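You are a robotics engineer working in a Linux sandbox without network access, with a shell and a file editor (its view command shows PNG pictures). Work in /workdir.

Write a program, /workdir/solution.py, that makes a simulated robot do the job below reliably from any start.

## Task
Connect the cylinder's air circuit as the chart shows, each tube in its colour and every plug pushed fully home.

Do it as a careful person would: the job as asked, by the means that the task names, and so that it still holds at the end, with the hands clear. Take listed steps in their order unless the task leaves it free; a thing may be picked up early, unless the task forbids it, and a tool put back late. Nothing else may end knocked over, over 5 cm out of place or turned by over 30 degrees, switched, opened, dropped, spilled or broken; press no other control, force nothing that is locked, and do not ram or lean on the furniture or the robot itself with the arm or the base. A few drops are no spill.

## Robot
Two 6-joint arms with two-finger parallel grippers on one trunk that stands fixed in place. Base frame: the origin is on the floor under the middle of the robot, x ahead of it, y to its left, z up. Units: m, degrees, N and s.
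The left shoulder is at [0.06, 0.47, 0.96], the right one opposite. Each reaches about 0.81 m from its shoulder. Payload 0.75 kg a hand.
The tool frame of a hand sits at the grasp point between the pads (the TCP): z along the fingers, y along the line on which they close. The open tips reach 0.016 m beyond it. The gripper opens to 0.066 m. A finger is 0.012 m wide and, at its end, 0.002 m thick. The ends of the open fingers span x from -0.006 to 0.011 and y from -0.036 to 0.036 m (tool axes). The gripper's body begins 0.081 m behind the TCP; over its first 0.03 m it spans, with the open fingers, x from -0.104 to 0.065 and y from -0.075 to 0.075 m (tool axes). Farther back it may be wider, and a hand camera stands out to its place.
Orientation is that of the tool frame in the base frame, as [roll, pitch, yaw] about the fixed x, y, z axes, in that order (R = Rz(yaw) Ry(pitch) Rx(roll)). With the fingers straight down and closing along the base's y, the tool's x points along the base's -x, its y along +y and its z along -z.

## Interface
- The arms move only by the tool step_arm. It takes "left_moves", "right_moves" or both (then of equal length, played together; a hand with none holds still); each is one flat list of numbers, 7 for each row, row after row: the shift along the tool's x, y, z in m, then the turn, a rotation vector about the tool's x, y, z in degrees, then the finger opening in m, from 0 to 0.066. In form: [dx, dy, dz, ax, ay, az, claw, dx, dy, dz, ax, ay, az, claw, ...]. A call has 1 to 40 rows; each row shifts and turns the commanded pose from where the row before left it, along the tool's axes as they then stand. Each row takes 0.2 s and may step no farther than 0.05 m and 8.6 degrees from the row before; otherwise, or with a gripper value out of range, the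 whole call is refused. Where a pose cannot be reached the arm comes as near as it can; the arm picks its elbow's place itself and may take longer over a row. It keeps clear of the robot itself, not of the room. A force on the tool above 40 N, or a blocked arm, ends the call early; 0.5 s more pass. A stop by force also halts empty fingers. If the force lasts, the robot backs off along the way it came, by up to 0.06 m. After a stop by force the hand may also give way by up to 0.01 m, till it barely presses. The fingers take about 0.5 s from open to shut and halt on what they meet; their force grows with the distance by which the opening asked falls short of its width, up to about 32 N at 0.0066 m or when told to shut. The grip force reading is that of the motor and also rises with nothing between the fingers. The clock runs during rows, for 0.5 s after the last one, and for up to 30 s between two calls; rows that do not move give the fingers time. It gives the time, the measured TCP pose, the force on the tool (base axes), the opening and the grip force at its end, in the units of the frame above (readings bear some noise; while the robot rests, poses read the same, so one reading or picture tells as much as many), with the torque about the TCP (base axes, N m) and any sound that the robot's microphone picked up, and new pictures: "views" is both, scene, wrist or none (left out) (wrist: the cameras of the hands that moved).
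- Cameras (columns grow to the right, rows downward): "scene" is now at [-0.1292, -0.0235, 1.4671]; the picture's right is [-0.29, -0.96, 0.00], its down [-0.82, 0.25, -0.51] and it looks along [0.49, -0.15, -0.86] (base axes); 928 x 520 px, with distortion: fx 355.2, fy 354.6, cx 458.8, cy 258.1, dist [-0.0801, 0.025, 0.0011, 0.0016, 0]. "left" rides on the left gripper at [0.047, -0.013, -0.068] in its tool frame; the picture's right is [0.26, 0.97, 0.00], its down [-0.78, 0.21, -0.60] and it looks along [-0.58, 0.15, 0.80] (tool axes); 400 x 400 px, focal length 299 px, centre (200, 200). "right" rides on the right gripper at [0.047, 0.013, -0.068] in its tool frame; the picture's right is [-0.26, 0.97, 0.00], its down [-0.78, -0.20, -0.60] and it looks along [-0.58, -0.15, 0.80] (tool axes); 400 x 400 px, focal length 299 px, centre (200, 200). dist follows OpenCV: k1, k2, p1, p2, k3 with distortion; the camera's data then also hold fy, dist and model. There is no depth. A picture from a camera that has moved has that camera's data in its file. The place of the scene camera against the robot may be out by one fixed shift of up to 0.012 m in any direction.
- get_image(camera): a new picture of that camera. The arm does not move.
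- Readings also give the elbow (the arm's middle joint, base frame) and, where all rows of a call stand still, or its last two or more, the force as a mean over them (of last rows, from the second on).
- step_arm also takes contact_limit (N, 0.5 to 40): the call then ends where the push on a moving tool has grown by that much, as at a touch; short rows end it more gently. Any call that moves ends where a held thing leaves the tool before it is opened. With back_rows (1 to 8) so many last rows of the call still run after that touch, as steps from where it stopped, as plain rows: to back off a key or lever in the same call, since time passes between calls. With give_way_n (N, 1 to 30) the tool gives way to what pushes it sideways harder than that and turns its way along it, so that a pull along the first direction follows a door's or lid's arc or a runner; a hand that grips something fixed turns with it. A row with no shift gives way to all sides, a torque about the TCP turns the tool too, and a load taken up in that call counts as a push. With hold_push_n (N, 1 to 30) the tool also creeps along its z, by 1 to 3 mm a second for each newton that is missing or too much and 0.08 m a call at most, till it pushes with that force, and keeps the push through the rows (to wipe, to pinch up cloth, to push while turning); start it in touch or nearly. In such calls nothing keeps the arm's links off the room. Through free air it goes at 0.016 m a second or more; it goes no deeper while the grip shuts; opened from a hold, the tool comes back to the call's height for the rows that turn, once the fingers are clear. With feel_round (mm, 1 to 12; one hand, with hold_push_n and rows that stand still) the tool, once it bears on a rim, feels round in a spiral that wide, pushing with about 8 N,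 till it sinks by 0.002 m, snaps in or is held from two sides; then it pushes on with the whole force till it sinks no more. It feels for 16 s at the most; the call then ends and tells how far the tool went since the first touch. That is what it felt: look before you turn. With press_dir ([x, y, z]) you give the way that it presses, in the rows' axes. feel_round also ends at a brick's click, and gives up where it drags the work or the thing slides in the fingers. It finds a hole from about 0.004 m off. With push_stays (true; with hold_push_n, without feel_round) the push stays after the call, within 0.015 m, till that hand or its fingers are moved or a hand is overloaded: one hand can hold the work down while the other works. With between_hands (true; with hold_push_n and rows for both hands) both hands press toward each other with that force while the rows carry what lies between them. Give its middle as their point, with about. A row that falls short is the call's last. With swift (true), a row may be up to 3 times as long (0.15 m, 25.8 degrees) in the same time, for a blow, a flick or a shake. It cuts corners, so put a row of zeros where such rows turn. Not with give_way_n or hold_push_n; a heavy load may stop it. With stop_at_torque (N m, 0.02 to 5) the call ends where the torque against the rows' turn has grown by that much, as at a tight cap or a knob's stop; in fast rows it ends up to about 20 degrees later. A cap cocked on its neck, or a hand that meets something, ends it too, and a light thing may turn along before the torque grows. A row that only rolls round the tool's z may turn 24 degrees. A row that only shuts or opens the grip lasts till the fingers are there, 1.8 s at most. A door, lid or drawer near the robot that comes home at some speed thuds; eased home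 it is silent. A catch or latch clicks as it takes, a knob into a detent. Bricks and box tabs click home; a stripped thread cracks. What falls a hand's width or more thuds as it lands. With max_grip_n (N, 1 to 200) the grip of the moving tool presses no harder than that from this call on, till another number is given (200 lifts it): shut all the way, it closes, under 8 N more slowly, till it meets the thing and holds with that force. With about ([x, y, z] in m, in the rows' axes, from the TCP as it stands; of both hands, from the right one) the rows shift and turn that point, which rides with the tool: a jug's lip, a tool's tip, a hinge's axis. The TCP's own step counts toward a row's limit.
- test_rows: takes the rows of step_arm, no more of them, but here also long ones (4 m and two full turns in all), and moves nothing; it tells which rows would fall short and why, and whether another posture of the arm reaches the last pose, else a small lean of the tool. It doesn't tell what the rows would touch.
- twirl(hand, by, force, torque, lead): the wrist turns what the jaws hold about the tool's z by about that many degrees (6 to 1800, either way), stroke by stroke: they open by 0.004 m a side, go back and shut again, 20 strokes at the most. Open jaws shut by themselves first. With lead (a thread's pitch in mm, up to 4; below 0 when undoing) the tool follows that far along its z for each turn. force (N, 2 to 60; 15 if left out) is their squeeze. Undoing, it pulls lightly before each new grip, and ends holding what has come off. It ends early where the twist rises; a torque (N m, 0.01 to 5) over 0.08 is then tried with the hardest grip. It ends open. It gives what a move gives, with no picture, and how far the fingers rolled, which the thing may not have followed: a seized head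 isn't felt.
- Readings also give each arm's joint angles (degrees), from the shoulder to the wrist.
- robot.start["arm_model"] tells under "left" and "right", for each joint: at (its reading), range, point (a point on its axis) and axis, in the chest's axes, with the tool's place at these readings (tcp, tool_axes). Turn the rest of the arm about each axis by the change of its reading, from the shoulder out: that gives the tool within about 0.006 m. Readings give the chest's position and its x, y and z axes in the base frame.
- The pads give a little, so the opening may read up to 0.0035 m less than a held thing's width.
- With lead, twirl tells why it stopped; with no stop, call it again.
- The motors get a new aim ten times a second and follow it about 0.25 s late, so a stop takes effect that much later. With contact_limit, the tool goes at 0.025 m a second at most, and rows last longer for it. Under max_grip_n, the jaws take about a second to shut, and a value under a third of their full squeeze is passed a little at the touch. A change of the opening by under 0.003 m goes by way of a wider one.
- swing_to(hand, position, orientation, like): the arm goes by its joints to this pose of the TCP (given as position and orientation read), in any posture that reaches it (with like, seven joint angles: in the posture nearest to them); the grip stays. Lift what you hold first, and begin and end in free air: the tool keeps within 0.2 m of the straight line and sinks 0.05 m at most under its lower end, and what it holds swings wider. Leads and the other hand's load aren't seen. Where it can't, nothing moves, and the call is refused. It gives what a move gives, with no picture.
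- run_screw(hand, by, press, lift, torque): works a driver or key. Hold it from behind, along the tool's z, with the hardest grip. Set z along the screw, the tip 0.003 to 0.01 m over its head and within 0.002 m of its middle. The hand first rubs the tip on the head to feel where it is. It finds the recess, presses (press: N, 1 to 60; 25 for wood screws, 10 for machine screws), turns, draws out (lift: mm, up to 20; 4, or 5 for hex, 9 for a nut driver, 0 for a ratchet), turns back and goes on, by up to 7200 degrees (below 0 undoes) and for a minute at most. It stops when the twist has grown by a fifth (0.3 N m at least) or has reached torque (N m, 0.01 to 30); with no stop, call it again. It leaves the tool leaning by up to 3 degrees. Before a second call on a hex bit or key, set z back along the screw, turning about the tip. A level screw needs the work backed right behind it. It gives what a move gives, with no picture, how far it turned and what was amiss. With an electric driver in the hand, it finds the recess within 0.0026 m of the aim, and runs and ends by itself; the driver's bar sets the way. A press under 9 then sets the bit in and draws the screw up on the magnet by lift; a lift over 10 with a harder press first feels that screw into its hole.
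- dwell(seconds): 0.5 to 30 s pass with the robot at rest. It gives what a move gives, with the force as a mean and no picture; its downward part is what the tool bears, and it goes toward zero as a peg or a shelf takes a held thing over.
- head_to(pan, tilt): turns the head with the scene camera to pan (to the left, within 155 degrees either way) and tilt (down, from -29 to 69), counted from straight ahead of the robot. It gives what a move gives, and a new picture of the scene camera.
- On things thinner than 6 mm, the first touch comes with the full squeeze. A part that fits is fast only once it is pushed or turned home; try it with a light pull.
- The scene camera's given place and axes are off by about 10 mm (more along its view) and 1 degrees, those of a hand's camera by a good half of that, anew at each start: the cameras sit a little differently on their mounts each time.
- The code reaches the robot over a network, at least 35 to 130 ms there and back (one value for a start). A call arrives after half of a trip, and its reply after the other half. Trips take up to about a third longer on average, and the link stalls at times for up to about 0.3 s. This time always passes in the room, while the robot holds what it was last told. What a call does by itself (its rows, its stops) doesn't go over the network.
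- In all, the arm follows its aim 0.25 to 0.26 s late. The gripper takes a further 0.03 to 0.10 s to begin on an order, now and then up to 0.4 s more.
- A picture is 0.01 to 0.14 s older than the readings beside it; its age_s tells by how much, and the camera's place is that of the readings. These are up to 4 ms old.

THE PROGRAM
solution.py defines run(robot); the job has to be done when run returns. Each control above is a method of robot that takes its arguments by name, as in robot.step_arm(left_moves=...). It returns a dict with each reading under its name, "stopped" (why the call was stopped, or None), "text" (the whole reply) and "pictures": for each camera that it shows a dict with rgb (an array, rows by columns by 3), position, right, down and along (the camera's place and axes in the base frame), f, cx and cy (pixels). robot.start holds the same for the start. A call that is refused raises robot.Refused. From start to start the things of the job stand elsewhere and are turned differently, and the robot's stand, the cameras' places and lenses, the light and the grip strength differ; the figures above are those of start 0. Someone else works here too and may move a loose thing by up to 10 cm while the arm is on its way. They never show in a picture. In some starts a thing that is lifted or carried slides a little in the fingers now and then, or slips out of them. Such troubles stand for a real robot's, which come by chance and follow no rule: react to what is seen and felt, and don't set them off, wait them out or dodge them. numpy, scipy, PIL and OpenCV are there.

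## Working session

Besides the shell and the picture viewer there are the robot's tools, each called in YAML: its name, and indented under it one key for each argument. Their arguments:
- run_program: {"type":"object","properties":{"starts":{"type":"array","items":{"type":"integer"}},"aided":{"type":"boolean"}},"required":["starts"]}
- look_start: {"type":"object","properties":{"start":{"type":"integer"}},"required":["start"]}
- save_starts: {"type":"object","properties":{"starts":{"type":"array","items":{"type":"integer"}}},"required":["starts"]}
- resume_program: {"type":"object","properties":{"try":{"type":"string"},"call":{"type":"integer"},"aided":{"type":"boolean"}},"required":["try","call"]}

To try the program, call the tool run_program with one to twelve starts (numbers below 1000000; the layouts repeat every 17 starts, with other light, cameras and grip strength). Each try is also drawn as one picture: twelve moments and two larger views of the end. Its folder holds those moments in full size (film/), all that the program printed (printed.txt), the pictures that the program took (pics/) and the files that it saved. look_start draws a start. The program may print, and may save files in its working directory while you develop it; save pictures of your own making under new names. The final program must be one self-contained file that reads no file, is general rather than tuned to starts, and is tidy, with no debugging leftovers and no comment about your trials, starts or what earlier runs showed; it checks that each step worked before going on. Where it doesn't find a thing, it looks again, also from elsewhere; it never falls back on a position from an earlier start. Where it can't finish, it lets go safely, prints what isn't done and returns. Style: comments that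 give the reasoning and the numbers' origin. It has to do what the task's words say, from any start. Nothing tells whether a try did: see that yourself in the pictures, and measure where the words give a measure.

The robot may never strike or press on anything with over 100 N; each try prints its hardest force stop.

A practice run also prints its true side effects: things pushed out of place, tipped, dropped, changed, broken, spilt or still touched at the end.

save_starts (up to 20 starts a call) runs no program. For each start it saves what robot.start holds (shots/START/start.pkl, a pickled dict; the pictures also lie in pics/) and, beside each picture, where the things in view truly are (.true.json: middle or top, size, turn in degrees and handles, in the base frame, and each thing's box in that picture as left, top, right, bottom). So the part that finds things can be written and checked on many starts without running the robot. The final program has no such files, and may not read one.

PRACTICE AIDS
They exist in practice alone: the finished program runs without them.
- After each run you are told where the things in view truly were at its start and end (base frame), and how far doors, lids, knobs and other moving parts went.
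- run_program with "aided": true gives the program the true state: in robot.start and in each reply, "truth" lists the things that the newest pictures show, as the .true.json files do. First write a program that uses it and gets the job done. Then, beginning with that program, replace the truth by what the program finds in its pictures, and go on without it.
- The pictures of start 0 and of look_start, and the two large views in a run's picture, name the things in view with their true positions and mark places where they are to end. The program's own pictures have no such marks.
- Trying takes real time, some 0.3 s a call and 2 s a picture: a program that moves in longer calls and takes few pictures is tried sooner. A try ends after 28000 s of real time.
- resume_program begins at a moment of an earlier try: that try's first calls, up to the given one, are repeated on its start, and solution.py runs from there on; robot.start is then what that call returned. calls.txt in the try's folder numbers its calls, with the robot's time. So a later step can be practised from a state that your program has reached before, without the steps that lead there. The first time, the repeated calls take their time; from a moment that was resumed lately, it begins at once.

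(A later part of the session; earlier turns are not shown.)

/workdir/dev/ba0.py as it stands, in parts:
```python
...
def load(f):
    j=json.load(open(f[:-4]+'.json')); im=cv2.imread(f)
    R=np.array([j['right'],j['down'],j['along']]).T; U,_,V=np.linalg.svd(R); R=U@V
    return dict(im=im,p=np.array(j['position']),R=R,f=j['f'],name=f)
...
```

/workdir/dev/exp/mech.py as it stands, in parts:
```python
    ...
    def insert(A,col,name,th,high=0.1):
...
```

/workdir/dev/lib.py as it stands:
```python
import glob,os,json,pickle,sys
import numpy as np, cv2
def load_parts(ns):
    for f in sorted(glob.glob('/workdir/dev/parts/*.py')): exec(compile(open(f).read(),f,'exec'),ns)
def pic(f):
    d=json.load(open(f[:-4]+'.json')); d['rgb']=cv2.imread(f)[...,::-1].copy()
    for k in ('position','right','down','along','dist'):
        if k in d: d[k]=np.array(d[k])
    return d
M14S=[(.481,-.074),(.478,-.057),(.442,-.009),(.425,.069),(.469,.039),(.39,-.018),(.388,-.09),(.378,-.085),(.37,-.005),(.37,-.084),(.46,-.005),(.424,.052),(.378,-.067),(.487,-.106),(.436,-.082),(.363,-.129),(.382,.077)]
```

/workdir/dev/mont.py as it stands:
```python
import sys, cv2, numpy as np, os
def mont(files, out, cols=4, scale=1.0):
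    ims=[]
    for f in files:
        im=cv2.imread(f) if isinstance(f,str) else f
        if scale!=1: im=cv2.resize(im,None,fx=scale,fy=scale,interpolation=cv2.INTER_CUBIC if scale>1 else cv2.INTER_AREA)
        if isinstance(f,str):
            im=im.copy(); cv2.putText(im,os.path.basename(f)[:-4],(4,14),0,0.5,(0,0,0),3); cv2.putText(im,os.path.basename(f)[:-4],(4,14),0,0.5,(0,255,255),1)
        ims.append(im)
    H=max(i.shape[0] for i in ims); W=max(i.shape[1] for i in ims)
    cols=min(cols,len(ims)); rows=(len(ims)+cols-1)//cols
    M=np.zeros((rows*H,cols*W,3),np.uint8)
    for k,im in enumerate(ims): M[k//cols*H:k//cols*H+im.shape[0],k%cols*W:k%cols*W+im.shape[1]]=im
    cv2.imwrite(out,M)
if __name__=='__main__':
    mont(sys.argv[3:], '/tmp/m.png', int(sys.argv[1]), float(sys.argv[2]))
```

run_program:
  starts: [0,1,2,3,6,7,10,13,15,16]
  aided: true

```text
start 0: the program ran to its end; ended at 126 s after 98 calls; force stops 0; side effects: none; picture: runs/015_start0/film.png
truly, at the start (base frame, m): blue air tube middle [0.377, 0.332, 0.743]; blue tube plug middle [0.369, 0.221, 0.746], turned 9.0 degrees; blue tube plug middle [0.421, 0.229, 0.746], turned 9.0 degrees; blue air tube middle [0.67, -0.38, 0.743]; blue tube plug middle [0.611, -0.284, 0.746], turned 18.0 degrees; blue tube plug middle [0.66, -0.268, 0.746], turned 18.0 degrees; yellow air tube middle [0.446, -0.365, 0.743]; yellow tube plug middle [0.44, -0.253, 0.746], turned -10.0 degrees; yellow tube plug middle [0.491, -0.263, 0.746], turned -10.0 degrees; red air tube middle [0.687, 0.343, 0.743]; red tube plug middle [0.65, 0.238, 0.746], turned -6.0 degrees; red tube plug middle [0.701, 0.232, 0.746], turned -6.0 degrees; red air tube middle [0.535, 0.359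, 0.743]; red tube plug middle [0.503, 0.252, 0.746], turned -4.0 degrees; red tube plug middle [0.555, 0.249, 0.746], turned -4.0 degrees; hand wheel middle [0.46, 0.885, 0.747], turned -90.0 degrees
truly, at the end (base frame, m): blue air tube middle [0.377, 0.332, 0.743]; blue tube plug middle [0.369, 0.221, 0.746], turned 9.0 degrees; blue tube plug middle [0.421, 0.229, 0.746], turned 9.0 degrees; blue air tube middle [0.67, -0.38, 0.743]; blue tube plug middle [0.611, -0.284, 0.746], turned 18.0 degrees; blue tube plug middle [0.66, -0.268, 0.746], turned 18.0 degrees; yellow air tube middle [0.54, -0.105, 0.779]; yellow tube plug middle [0.426, -0.112, 0.787], turned -35.0 degrees; yellow tube plug middle [0.533, -0.233, 0.751], turned -6.0 degrees; red air tube middle [0.687, 0.343, 0.743]; red tube plug middle [0.65, 0.238, 0.746], turned -6.0 degrees; red tube plug middle [0.701, 0.232, 0.746], turned -6.0 degrees; red air tube middle [0.491, 0.059, 0.78]; red tube plug middle [0.525, 0.199, 0.748], turned -178.0 degrees; red tube plug middle [0.349, 0.052, 0.749], turned -158.0 degrees
left red tube plug (0.0, 52, 0, 0, False) 0.0113
   call 45 heard: thud
right yellow tube plug (0.0, 52, 0, 0, False) 0.0127

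start 1: the program ran to its end; ended at 120 s after 93 calls; force stops 0; side effects: none; picture: runs/015_start1/film.png
truly, at the start (base frame, m): blue air tube middle [0.417, 0.315, 0.743]; blue tube plug middle [0.346, 0.229, 0.746], turned -26.0 degrees; blue tube plug middle [0.392, 0.206, 0.746], turned -26.0 degrees; blue air tube middle [0.665, -0.395, 0.743]; blue tube plug middle [0.656, -0.283, 0.746], turned -9.0 degrees; blue tube plug middle [0.707, -0.291, 0.746], turned -9.0 degrees; yellow air tube middle [0.574, -0.368, 0.743]; yellow tube plug middle [0.494, -0.289, 0.746], turned 32.0 degrees; yellow tube plug middle [0.538, -0.262, 0.746], turned 32.0 degrees; red air tube middle [0.662, 0.316, 0.743]; red tube plug middle [0.605, 0.22, 0.746], turned -17.0 degrees; red tube plug middle [0.655, 0.204, 0.746], turned -17.0 degrees; red air tube middle [0.511, 0.36, 0.743]; red tube plug middle [0.497, 0.249, 0.746], turned 6.0 degrees; red tube plug middle [0.549, 0.255, 0.746], turned 6.0 degrees
truly, at the end (base frame, m): blue air tube middle [0.541, 0.061, 0.772]; blue tube plug middle [0.561, -0.059, 0.766], turned -108.0 degrees; blue tube plug middle [0.436, 0.168, 0.749], turned 37.0 degrees; blue air tube middle [0.665, -0.395, 0.743]; blue tube plug middle [0.656, -0.283, 0.746], turned -9.0 degrees; blue tube plug middle [0.707, -0.291, 0.746], turned -9.0 degrees; yellow air tube middle [0.524, -0.131, 0.792]; yellow tube plug middle [0.585, -0.093, 0.764], turned -174.0 degrees; yellow tube plug middle [0.567, -0.232, 0.749], turned 77.0 degrees; red air tube middle [0.662, 0.316, 0.743]; red tube plug middle [0.605, 0.22, 0.746], turned -17.0 degrees; red tube plug middle [0.655, 0.204, 0.746], turned -17.0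 degrees; red air tube middle [0.511, 0.36, 0.743]; red tube plug middle [0.497, 0.249, 0.746], turned 6.0 degrees; red tube plug middle [0.549, 0.255, 0.746], turned 6.0 degrees
left blue tube plug (0.0, 52, 0, 0, False) 0.0133
right yellow tube plug (0.0, 52, 0, 0, False) 0.0137

start 2: the program ran to its end; ended at 134 s after 95 calls; force stops 0; side effects: none; picture: runs/015_start2/film.png
truly, at the start (base frame, m): blue air tube middle [0.313, 0.398, 0.743]; blue tube plug middle [0.313, 0.287, 0.746], turned 14.0 degrees; blue tube plug middle [0.364, 0.299, 0.746], turned 14.0 degrees; blue air tube middle [0.692, -0.287, 0.743]; blue tube plug middle [0.621, -0.2, 0.746], turned 26.0 degrees; blue tube plug middle [0.667, -0.177, 0.746], turned 26.0 degrees; yellow air tube middle [0.439, -0.347, 0.743]; yellow tube plug middle [0.455, -0.236, 0.746], turned -22.0 degrees; yellow tube plug middle [0.504, -0.256, 0.746], turned -22.0 degrees; red air tube middle [0.584, 0.408, 0.743]; red tube plug middle [0.557, 0.299, 0.746], turned -1.0 degrees; red tube plug middle [0.609, 0.299, 0.746], turned -1.0 degrees; red air tube middle [0.496, 0.364, 0.743]; red tube plug middle [0.459, 0.258, 0.746], turned -6.0 degrees; red tube plug middle [0.51, 0.252, 0.746], turned -6.0 degrees
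truly, at the end (base frame, m): blue air tube middle [0.313, 0.398, 0.743]; blue tube plug middle [0.313, 0.287, 0.746], turned 14.0 degrees; blue tube plug middle [0.364, 0.299, 0.746], turned 14.0 degrees; blue air tube middle [0.692, -0.287, 0.743]; blue tube plug middle [0.621, -0.2, 0.746], turned 26.0 degrees; blue tube plug middle [0.667, -0.177, 0.746], turned 26.0 degrees; yellow air tube middle [0.389, -0.255, 0.743]; yellow tube plug middle [0.494, -0.212, 0.747], turned 129.0 degrees; yellow tube plug middle [0.459, -0.228, 0.75], turned 176.0 degrees; red air tube middle [0.584, 0.408, 0.743]; red tube plug middle [0.557, 0.299, 0.746], turned -1.0 degrees; red tube plug middle [0.609, 0.299, 0.746], turned -1.0 degrees; red air tube middle [0.458, 0.087, 0.758]; red tube plug middle [0.478, 0.243, 0.748], turned -179.0 degrees; red tube plug middle [0.309, 0.039, 0.749], turned -150.0 degrees
left red tube plug (0.0, 52, 0, 0, False) 0.0135
   call 42 heard: thud
right yellow tube plug (0.0, 52, 0, 0, False) 0.0138
   call 86 heard: thud

start 3: the program ran to its end; ended at 120 s after 96 calls; force stops 0; side effects: none; picture: runs/015_start3/film.png
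truly, at the start (base frame, m): blue air tube middle [0.389, 0.521, 0.744]; blue tube plug middle [0.353, 0.415, 0.746], turned -5.0 degrees; blue tube plug middle [0.405, 0.41, 0.746], turned -5.0 degrees; blue air tube middle [0.609, -0.223, 0.743]; blue tube plug middle [0.548, -0.128, 0.746], turned 20.0 degrees; blue tube plug middle [0.597, -0.111, 0.746], turned 20.0 degrees; yellow air tube middle [0.438, -0.229, 0.743]; yellow tube plug middle [0.362, -0.147, 0.746], turned 29.0 degrees; yellow tube plug middle [0.407, -0.121, 0.746], turned 29.0 degrees; red air tube middle [0.601, 0.501, 0.743]; red tube plug middle [0.551, 0.4, 0.746], turned -13.0 degrees; red tube plug middle [0.602, 0.388, 0.746], turned -13.0 degrees; red air tube middle [0.406, 0.452, 0.743]; red tube plug middle [0.373, 0.344, 0.746], turned -4.0 degrees; red tube plug middle [0.425, 0.341, 0.746], turned -4.0 degrees; circuit chart middle [0.758, 0.162, 0.873], turned -85.0 degrees
truly, at the end (base frame, m): blue air tube middle [0.389, 0.521, 0.744]; blue tube plug middle [0.353, 0.415, 0.746], turned -5.0 degrees; blue tube plug middle [0.405, 0.41, 0.746], turned -5.0 degrees; blue air tube middle [0.407, -0.051, 0.767]; blue tube plug middle [0.275, -0.06, 0.747], turned -159.0 degrees; blue tube plug middle [0.571, -0.089, 0.747], turned -108.0 degrees; yellow air tube middle [0.438, -0.229, 0.743]; yellow tube plug middle [0.362, -0.147, 0.746], turned 29.0 degrees; yellow tube plug middle [0.407, -0.121, 0.746], turned 29.0 degrees; red air tube middle [0.499, 0.211, 0.783]; red tube plug middle [0.481, 0.102, 0.763], turned -88.0 degrees; red tube plug middle [0.592, 0.327, 0.748], turned 113.0 degrees; red air tube middle [0.406, 0.452, 0.743]; red tube plug middle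 [0.373, 0.344, 0.746], turned -4.0 degrees; red tube plug middle [0.425, 0.341, 0.746], turned -4.0 degrees
left red tube plug (0.0, 52, 0, 0, False) 0.0134
right blue tube plug (0.6944444444444445, 52, -10, 0, False) 0.0117

start 6: the program ran to its end; ended at 129 s after 99 calls; force stops 0; side effects: none; picture: runs/015_start6/film.png
truly, at the start (base frame, m): blue air tube middle [0.346, 0.346, 0.744]; blue tube plug middle [0.295, 0.247, 0.746], turned -15.0 degrees; blue tube plug middle [0.346, 0.233, 0.747], turned -11.0 degrees; blue air tube middle [0.53, -0.425, 0.743]; blue tube plug middle [0.488, -0.321, 0.746], turned 8.0 degrees; blue tube plug middle [0.54, -0.313, 0.746], turned 8.0 degrees; yellow air tube middle [0.39, -0.395, 0.743]; yellow tube plug middle [0.387, -0.283, 0.746], turned -12.0 degrees; yellow tube plug middle [0.438, -0.294, 0.746], turned -12.0 degrees; red air tube middle [0.481, 0.316, 0.743]; red tube plug middle [0.526, 0.213, 0.746], turned 36.0 degrees; red tube plug middle [0.567, 0.244, 0.746], turned 36.0 degrees; red air tube middle [0.387, 0.314, 0.744]; red tube plug middle [0.427, 0.206, 0.746], turned 29.0 degrees; red tube plug middle [0.466, 0.238, 0.746], turned 31.0 degrees; circuit chart middle [0.734, -0.16, 0.873], turned -88.0 degrees
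truly, at the end (base frame, m): blue air tube middle [0.439, 0.176, 0.755]; blue tube plug middle [0.344, 0.241, 0.747], turned 62.0 degrees; blue tube plug middle [0.332, 0.185, 0.747], turned 85.0 degrees; blue air tube middle [0.53, -0.425, 0.743]; blue tube plug middle [0.488, -0.321, 0.746], turned 8.0 degrees; blue tube plug middle [0.54, -0.313, 0.746], turned 8.0 degrees; yellow air tube middle [0.42, -0.126, 0.771]; yellow tube plug middle [0.388, -0.251, 0.749], turned 135.0 degrees; yellow tube plug middle [0.31, -0.143, 0.767], turned 109.0 degrees; red air tube middle [0.481, 0.316, 0.743]; red tube plug middle [0.526, 0.213, 0.746], turned 36.0 degrees; red tube plug middle [0.567, 0.244, 0.746], turned 36.0 degrees; red air tube middle [0.443, 0.098, 0.773]; red tube plug middle [0.409, 0.162, 0.748], turned -96.0 degrees; red tube plug middle [0.403, -0.003, 0.765], turned -110.0 degrees
left red tube plug (0.0, 52, 0, 0, False) 0.0116
   call 46 heard: thud
right yellow tube plug (0.0, 52, 0, 0, False) 0.0135

start 7: the program ran to its end; ended at 160 s after 96 calls; force stops 1, the hardest at 61 N; side effects: none; picture: runs/015_start7/film.png
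truly, at the start (base frame, m): blue air tube middle [0.328, 0.333, 0.744]; blue tube plug middle [0.272, 0.236, 0.746], turned -13.0 degrees; blue tube plug middle [0.322, 0.222, 0.746], turned -18.0 degrees; blue air tube middle [0.464, -0.399, 0.743]; blue tube plug middle [0.494, -0.291, 0.746], turned -29.0 degrees; blue tube plug middle [0.539, -0.316, 0.746], turned -29.0 degrees; yellow air tube middle [0.352, -0.393, 0.743]; yellow tube plug middle [0.339, -0.282, 0.746], turned -7.0 degrees; yellow tube plug middle [0.391, -0.288, 0.746], turned -7.0 degrees; red air tube middle [0.569, 0.32, 0.743]; red tube plug middle [0.502, 0.23, 0.746], turned -24.0 degrees; red tube plug middle [0.55, 0.21, 0.746], turned -24.0 degrees; red air tube middle [0.341, 0.345, 0.745]; red tube plug middle [0.369, 0.236, 0.747], turned 21.0 degrees; red tube plug middle [0.415, 0.261, 0.746], turned 28.0 degrees; circuit chart middle [0.727, 0.046, 0.873], turned -87.0 degrees
truly, at the end (base frame, m): blue air tube middle [0.409, 0.042, 0.764]; blue tube plug middle [0.487, -0.073, 0.767], turned -84.0 degrees; blue tube plug middle [0.337, 0.207, 0.748], turned -179.0 degrees; blue air tube middle [0.455, -0.159, 0.788]; blue tube plug middle [0.472, -0.087, 0.768], turned -154.0 degrees; blue tube plug middle [0.553, -0.225, 0.749], turned 69.0 degrees; yellow air tube middle [0.352, -0.393, 0.743]; yellow tube plug middle [0.339, -0.282, 0.746], turned -7.0 degrees; yellow tube plug middle [0.391, -0.288, 0.747], turned -7.0 degrees; red air tube middle [0.569, 0.32, 0.743]; red tube plug middle [0.502, 0.23, 0.746], turned -24.0 degrees; red tube plug middle [0.55, 0.21, 0.746], turned -24.0 degrees; red air tube middle [0.31, 0.293, 0.743]; red tube plug middle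 [0.341, 0.168, 0.746], turned 31.0 degrees; red tube plug middle [0.423, 0.258, 0.747], turned 47.0 degrees
!! call 22 step_arm t 27.2 stopped: stopped in row 1 (left hand): the force on the tool passed its limit at 61 N (the readings are from after the stop); the commanded pose is now the measured one [([0.2717, 0.25, 0.7599], [-1.9, 0.2, 0.8], [22.1, 25.5, 0.0, 139.4, 79.4, 39.1, 24.4])]
left blue tube plug (0.0, 52, 0, 0, False) 0.024
right blue tube plug (0.0, 52, 0, 0, False) 0.0136
   call 87 heard: thud

start 10: the program ran to its end; ended at 131 s after 99 calls; force stops 0; side effects: none; picture: runs/015_start10/film.png
truly, at the start (base frame, m): blue air tube middle [0.463, 0.429, 0.743]; blue tube plug middle [0.394, 0.341, 0.746], turned -25.0 degrees; blue tube plug middle [0.441, 0.319, 0.746], turned -25.0 degrees; blue air tube middle [0.61, -0.325, 0.743]; blue tube plug middle [0.582, -0.216, 0.746], turned 1.0 degrees; blue tube plug middle [0.634, -0.215, 0.746], turned 1.0 degrees; yellow air tube middle [0.503, -0.306, 0.743]; yellow tube plug middle [0.457, -0.204, 0.746], turned 11.0 degrees; yellow tube plug middle [0.508, -0.195, 0.746], turned 11.0 degrees; red air tube middle [0.703, 0.443, 0.743]; red tube plug middle [0.632, 0.356, 0.746], turned -26.0 degrees; red tube plug middle [0.678, 0.333, 0.746], turned -26.0 degrees; red air tube middle [0.547, 0.441, 0.743]; red tube plug middle [0.521, 0.332, 0.746], turned 0.0 degrees; red tube plug middle [0.573, 0.332, 0.746], turned 0.0 degrees
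truly, at the end (base frame, m): blue air tube middle [0.463, 0.429, 0.743]; blue tube plug middle [0.394, 0.341, 0.746], turned -25.0 degrees; blue tube plug middle [0.441, 0.319, 0.746], turned -25.0 degrees; blue air tube middle [0.447, -0.087, 0.75]; blue tube plug middle [0.332, -0.009, 0.749], turned 73.0 degrees; blue tube plug middle [0.615, -0.135, 0.747], turned -106.0 degrees; yellow air tube middle [0.503, -0.306, 0.743]; yellow tube plug middle [0.457, -0.204, 0.746], turned 11.0 degrees; yellow tube plug middle [0.508, -0.195, 0.746], turned 11.0 degrees; red air tube middle [0.703, 0.443, 0.743]; red tube plug middle [0.632, 0.356, 0.746], turned -26.0 degrees; red tube plug middle [0.678, 0.333, 0.746], turned -26.0 degrees; red air tube middle [0.484, 0.14, 0.781]; red tube plug middle [0.465, 0.27, 0.75], turned 173.0 degrees; red tube plug middle [0.394, 0.167, 0.765], turned 164.0 degrees
left red tube plug (0.0, 52, 0, 0, False) 0.0136
   call 48 heard: thud
right blue tube plug (0.0, 52, 0, 0, False) 0.0134

start 13: the program ran to its end; ended at 127 s after 95 calls; force stops 0; side effects: none; picture: runs/015_start13/film.png
truly, at the start (base frame, m): blue air tube middle [0.397, 0.308, 0.743]; blue tube plug middle [0.377, 0.199, 0.746], turned 2.0 degrees; blue tube plug middle [0.428, 0.201, 0.746], turned 5.0 degrees; blue air tube middle [0.594, -0.437, 0.743]; blue tube plug middle [0.609, -0.326, 0.746], turned -21.0 degrees; blue tube plug middle [0.658, -0.345, 0.746], turned -21.0 degrees; yellow air tube middle [0.404, -0.419, 0.743]; yellow tube plug middle [0.413, -0.308, 0.746], turned -18.0 degrees; yellow tube plug middle [0.463, -0.324, 0.746], turned -18.0 degrees; red air tube middle [0.563, 0.292,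 0.743]; red tube plug middle [0.602, 0.187, 0.746], turned 34.0 degrees; red tube plug middle [0.645, 0.216, 0.746], turned 34.0 degrees; red air tube middle [0.476, 0.253, 0.743]; red tube plug middle [0.485, 0.141, 0.746], turned 16.0 degrees; red tube plug middle [0.534, 0.158, 0.746], turned 19.0 degrees
truly, at the end (base frame, m): blue air tube middle [0.397, 0.308, 0.743]; blue tube plug middle [0.377, 0.199, 0.746], turned 2.0 degrees; blue tube plug middle [0.428, 0.201, 0.746], turned 5.0 degrees; blue air tube middle [0.594, -0.437, 0.743]; blue tube plug middle [0.609, -0.326, 0.746], turned -21.0 degrees; blue tube plug middle [0.658, -0.345, 0.746], turned -21.0 degrees; yellow air tube middle [0.548, -0.176, 0.779]; yellow tube plug middle [0.461, -0.224, 0.787], turned -8.0 degrees; yellow tube plug middle [0.515, -0.284, 0.749], turned -11.0 degrees; red air tube middle [0.503, -0.019, 0.788]; red tube plug middle [0.424, -0.141, 0.786], turned -130.0 degrees; red tube plug middle [0.614, 0.119, 0.749], turned 94.0 degrees; red air tube middle [0.476, 0.253, 0.743]; red tube plug middle [0.485, 0.141, 0.746], turned 16.0 degrees; red tube plug middle [0.534, 0.158, 0.747], turned 19.0 degrees
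left red tube plug (0.0, 52, 0, 0, False) 0.0134
right yellow tube plug (0.0, 52, 0, 0, False) 0.0112

start 15: the program ran to its end; ended at 121 s after 96 calls; force stops 0; side effects: none; picture: runs/015_start15/film.png
truly, at the start (base frame, m): blue air tube middle [0.339, 0.264, 0.743]; blue tube plug middle [0.28, 0.169, 0.746], turned -19.0 degrees; blue tube plug middle [0.329, 0.152, 0.746], turned -19.0 degrees; blue air tube middle [0.592, -0.423, 0.743]; blue tube plug middle [0.525, -0.333, 0.746], turned 23.0 degrees; blue tube plug middle [0.573, -0.313, 0.746], turned 23.0 degrees; yellow air tube middle [0.385, -0.431, 0.743]; yellow tube plug middle [0.328, -0.334, 0.746], turned 17.0 degrees; yellow tube plug middle [0.378, -0.319, 0.746], turned 17.0 degrees; red air tube middle [0.511, 0.304, 0.743]; red tube plug middle [0.49, 0.194, 0.746], turned 3.0 degrees; red tube plug middle [0.542, 0.196, 0.746], turned 3.0 degrees; red air tube middle [0.421, 0.3, 0.743]; red tube plug middle [0.387, 0.194, 0.746], turned -5.0 degrees; red tube plug middle [0.439, 0.189, 0.746], turned -5.0 degrees; circuit chart middle [0.694, 0.007, 0.873], turned -84.0 degrees
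truly, at the end (base frame, m): blue air tube middle [0.36, -0.037, 0.781]; blue tube plug middle [0.258, -0.102, 0.749], turned -149.0 degrees; blue tube plug middle [0.362, 0.122, 0.75], turned -32.0 degrees; blue air tube middle [0.592, -0.423, 0.743]; blue tube plug middle [0.525, -0.333, 0.746], turned 23.0 degrees; blue tube plug middle [0.573, -0.313, 0.746], turned 23.0 degrees; yellow air tube middle [0.382, -0.153, 0.77]; yellow tube plug middle [0.271, -0.191, 0.748], turned -5.0 degrees; yellow tube plug middle [0.44, -0.284, 0.751], turned 3.0 degrees; red air tube middle [0.511, 0.304, 0.743]; red tube plug middle [0.49, 0.194, 0.746], turned 3.0 degrees; red tube plug middle [0.542, 0.196, 0.746], turned 3.0 degrees; red air tube middle [0.421, 0.3, 0.743]; red tube plug middle [0.387, 0.194, 0.746], turned -5.0 degrees; red tube plug middle [0.439, 0.189, 0.746], turned -5.0 degrees
left blue tube plug (0.0, 52, 0, 0, False) 0.0135
right yellow tube plug (0.0, 52, 0, 0, False) 0.0117
   call 87 heard: thud

start 16: the program ran to its end; ended at 129 s after 99 calls; force stops 0; side effects: none; picture: runs/015_start16/film.png
truly, at the start (base frame, m): blue air tube middle [0.339, 0.461, 0.743]; blue tube plug middle [0.299, 0.357, 0.746], turned -8.0 degrees; blue tube plug middle [0.35, 0.35, 0.746], turned -8.0 degrees; blue air tube middle [0.521, -0.221, 0.743]; blue tube plug middle [0.505, -0.109, 0.746], turned -5.0 degrees; blue tube plug middle [0.557, -0.114, 0.746], turned -5.0 degrees; yellow air tube middle [0.41, -0.214, 0.743]; yellow tube plug middle [0.353, -0.117, 0.746], turned 17.0 degrees; yellow tube plug middle [0.403, -0.102, 0.746], turned 17.0 degrees; red air tube middle [0.534, 0.514, 0.743]; red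 tube plug middle [0.487, 0.412, 0.746], turned -12.0 degrees; red tube plug middle [0.538, 0.402, 0.746], turned -12.0 degrees; red air tube middle [0.412, 0.514, 0.743]; red tube plug middle [0.39, 0.404, 0.746], turned 2.0 degrees; red tube plug middle [0.442, 0.406, 0.746], turned 2.0 degrees; circuit chart middle [0.71, 0.207, 0.873], turned -83.0 degrees
truly, at the end (base frame, m): blue air tube middle [0.339, 0.461, 0.743]; blue tube plug middle [0.299, 0.357, 0.746], turned -8.0 degrees; blue tube plug middle [0.35, 0.35, 0.746], turned -8.0 degrees; blue air tube middle [0.416, -0.026, 0.778]; blue tube plug middle [0.367, -0.108, 0.756], turned -80.0 degrees; blue tube plug middle [0.522, -0.087, 0.748], turned 25.0 degrees; yellow air tube middle [0.41, -0.217, 0.743]; yellow tube plug middle [0.353, -0.117, 0.746], turned 17.0 degrees; yellow tube plug middle [0.396, -0.112, 0.747], turned 24.0 degrees; red air tube middle [0.47, 0.516, 0.745]; red tube plug middle [0.465, 0.4, 0.747], turned 13.0 degrees; red tube plug middle [0.555, 0.431, 0.747], turned 31.0 degrees; red air tube middle [0.412, 0.514, 0.743]; red tube plug middle [0.39, 0.404, 0.746], turned 2.0 degrees; red tube plug middle [0.442, 0.406, 0.746], turned 2.0 degrees
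left red tube plug (0.0, 52, 0, 0, False) 0.0099
!! call 28 step_arm t 33.6 stopped: stopped in row 7 (left hand): the held thing left the tool; the commanded pose is now the measured one [([0.4295, 0.4152, 0.9326], [-3.5, -0.7, -0.5], [-3.9, 3.6, 0.0, 114.5, 27.9, 58.3, 42.3])]
   call 28 heard: thud
right blue tube plug (0.0, 52, 0, 0, False) 0.0133
```

```bash
cd /workdir/dev; cat >> lib.py <<'EOF'
def pics(run):
    P=pickle.load(open('/workdir/runs/%s/pics.pkl'%run,'rb'))
    for p in P: p['pic']['rgb']=cv2.imdecode(p['pic'].pop('png'),1); p['run']=run
    return P
def bgr(p): return np.ascontiguousarray(p['rgb'][...,::-1])
def label(im,t):
    im=im.copy(); cv2.putText(im,t,(4,14),0,0.5,(0,0,0),3); cv2.putText(im,t,(4,14),0,0.5,(0,255,255),1); return im
from mont import mont
def calls(run,a,b,h):
    for n,name,kw,r in pickle.load(open('/workdir/runs/%s/log.pkl'%run,'rb')):
        if a<=n<=b: print(n,name,len(kw.get(h+'_moves',[]))//7,r.get('t'),r.get(h+'_position'),r.get(h+'_force'),r.get(h+'_finger_gap'),r.get(h+'_grip_force'),r.get(h+'_joint angles'),r.get('stopped'))
EOF
python3 - <<'EOF'
import sys; sys.path.insert(0,'/workdir/dev')
from lib import *
calls('015_start7',16,25,'left'); calls('015_start16',17,29,'left')
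ims=[]
for s in (7,16,0):
    for p in pics('015_start%d'%s):
        if p['cam']=='left' and p['tag'].split()[0] in('look','hover','held'): ims.append(label(bgr(p['pic']),'%d %s'%(s,p['tag'])))
mont(ims,'/tmp/m.png',5,0.9)
EOF
```

```text
16 get_image 0 None None None None None None None
17 step_arm 1 23.3 [0.2742, 0.2486, 0.7643] [-2.3, 2.0, 3.2] 0.028 0.0 [22.8, 24.1, 0.0, 139.3, 78.5, 38.2, 26.9] None
18 step_arm 1 24.1 [0.2752, 0.2485, 0.7633] [-3.7, 1.8, 2.1] 0.028 0.1 [22.8, 24.3, 0.0, 139.2, 78.8, 38.1, 26.5] None
19 step_arm 1 24.9 [0.2767, 0.2484, 0.7639] [0.4, -0.6, 2.3] 0.028 0.0 [22.6, 24.3, 0.0, 139.2, 79.2, 38.2, 26.0] None
20 step_arm 1 25.6 [0.2757, 0.2491, 0.7636] [0.0, -1.1, 1.8] 0.028 0.2 [22.6, 24.4, 0.0, 139.2, 78.7, 38.2, 26.6] None
21 step_arm 1 26.4 [0.2767, 0.2496, 0.7595] [-6.6, 11.3, 26.9] 0.029 2.8 [22.1, 25.6, 0.0, 139.0, 80.0, 38.6, 24.8] None
22 step_arm 1 27.2 [0.2717, 0.25, 0.7599] [-1.9, 0.2, 0.8] 0.024 0.2 [22.1, 25.5, 0.0, 139.4, 79.4, 39.1, 24.4] stopped in row 1 (left hand): the force on the tool passed its limit at 61 N (the readings are from after the stop); the commanded pose is now the measured one
23 step_arm 4 28.6 [0.27, 0.2532, 0.8035] [3.6, -0.8, -3.7] 0.0134 27.7 [22.2, 15.0, 0.0, 140.7, 68.0, 41.0, 40.6] None
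24 get_image 0 None None None None None None None
25 step_arm 4 30.1 [0.2718, 0.2501, 0.8723] [-0.4, 0.2, -3.7] 0.0134 28.2 [22.6, 1.4, 0.0, 138.4, 54.6, 48.4, 59.0] None
17 step_arm 1 22.5 [0.5397, 0.4153, 0.7624] [-3.3, 0.6, 1.2] 0.0279 0.0 [-7.3, 51.1, 0.0, 76.1, 37.4, 71.6, 52.8] None
18 step_arm 1 23.3 [0.5397, 0.4145, 0.762] [-4.3, -0.2, 2.8] 0.0279 0.1 [-7.3, 51.2, 0.0, 76.1, 37.7, 71.6, 52.6] None
19 step_arm 1 24.1 [0.542, 0.4147, 0.7611] [-5.9, -0.9, 0.9] 0.0279 0.1 [-7.3, 51.7, 0.0, 75.4, 37.7, 71.8, 52.6] None
20 step_arm 1 24.9 [0.5409, 0.4146, 0.7606] [5.5, 0.7, -2.5] 0.0279 0.0 [-7.3, 51.7, 0.0, 75.5, 37.7, 71.9, 52.4] None
21 step_arm 1 25.8 [0.5408, 0.4154, 0.763] [5.6, 1.1, -3.1] 0.0279 0.0 [-7.4, 51.3, 0.0, 75.8, 37.7, 71.9, 52.4] None
22 step_arm 1 26.6 [0.5397, 0.416, 0.7552] [-3.3, -0.3, 1.0] 0.0279 0.1 [-7.4, 52.0, 0.0, 76.0, 37.8, 71.0, 52.0] None
23 step_arm 1 27.6 [0.5406, 0.4159, 0.7547] [-6.5, -1.9, 2.7] 0.0099 33.0 [-7.5, 52.2, 0.0, 75.8, 37.8, 71.0, 52.0] None
24 step_arm 3 28.8 [0.5408, 0.4159, 0.8056] [5.2, 0.1, -2.4] 0.0099 32.7 [-7.5, 46.1, 0.0, 76.6, 37.0, 75.2, 55.0] None
25 get_image 0 None None None None None None None
26 step_arm 3 30.1 [0.5397, 0.4167, 0.8718] [-0.6, 0.1, -2.2] 0.0099 32.8 [-7.6, 39.6, 0.0, 74.9, 35.9, 82.1, 60.3] None
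27 step_arm 5 31.8 [0.4332, 0.4133, 0.9332] [4.7, 0.3, -0.4] 0.0095 33.3 [-9.1, 15.6, 0.0, 102.6, 35.8, 79.4, 56.2] None
28 step_arm 19 33.6 [0.4295, 0.4152, 0.9326] [-3.5, -0.7, -0.5] 0.0 26.2 [-3.9, 3.6, 0.0, 114.5, 27.9, 58.3, 42.3] stopped in row 7 (left hand): the held thing left the tool; the commanded pose is now the measured one
29 step_arm 17 37.7 [0.406, 0.2472, 0.8763] [1.1, -0.1, 2.1] 0.0 25.7 [33.0, 6.8, 0.0, 141.9, 0.8, -22.4, -0.3] None
```

View /tmp/m.png

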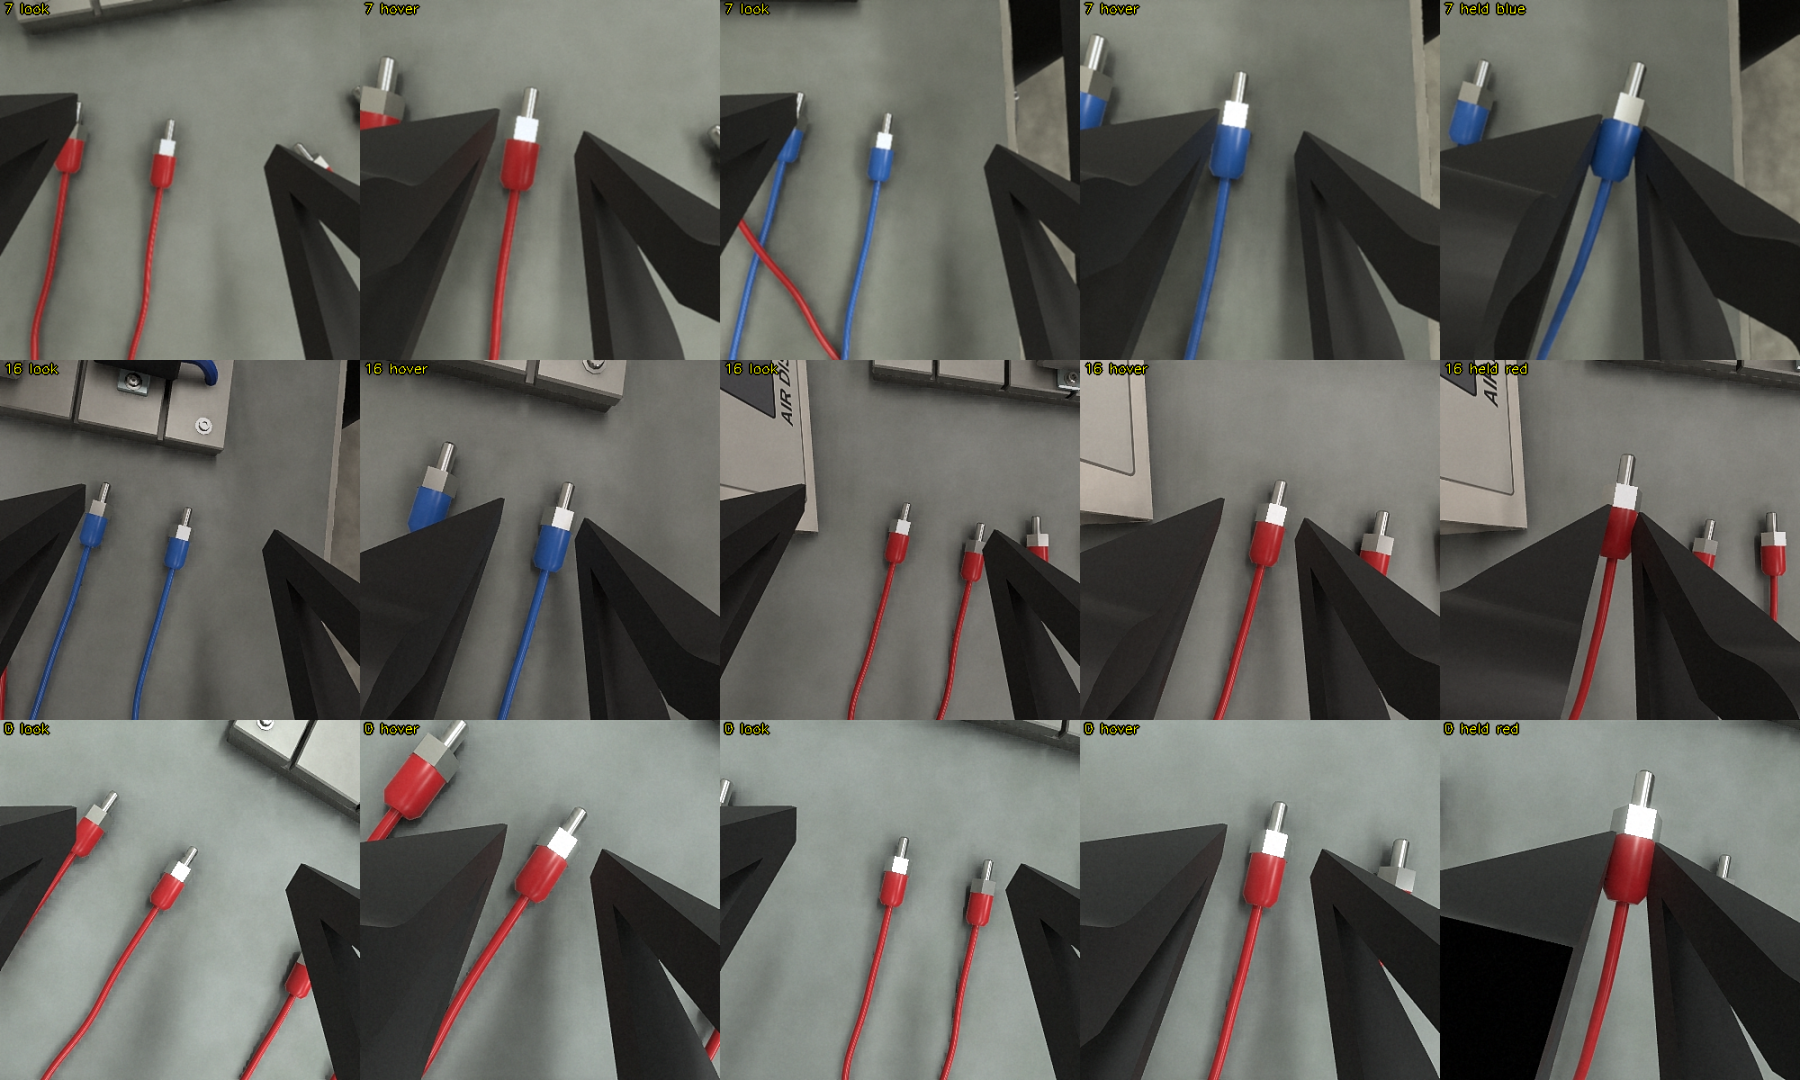

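```bash
cd /workdir/dev; python3 - <<'EOF'
import sys; sys.path.insert(0,'/workdir/dev')
from lib import *
ims=[]
for s in (1,3,7,13):
    for p in pics('015_start%d'%s):
        if p['tag'].split()[0] in('park','survey') or (p['tag'].startswith('port') and p['tag'].split()[1] in ('P1','M4','R','A')): ims.append(label(bgr(p['pic']),'%d %s'%(s,p['tag'])))
mont(ims,'/tmp/m.png',8,0.6)
ims=[]
for s in (1,3,6,7,10,15):
    for p in pics('015_start%d'%s):
        if p['tag']=='scene2': ims.append(label(cv2.resize(bgr(p['pic'])[90:370,220:720],None,fx=1.6,fy=1.6,interpolation=cv2.INTER_CUBIC),'%d %s'%(s,p['tag'])))
mont(ims,'/tmp/m2.png',2,1)
EOF
```

```text
(no output)
```

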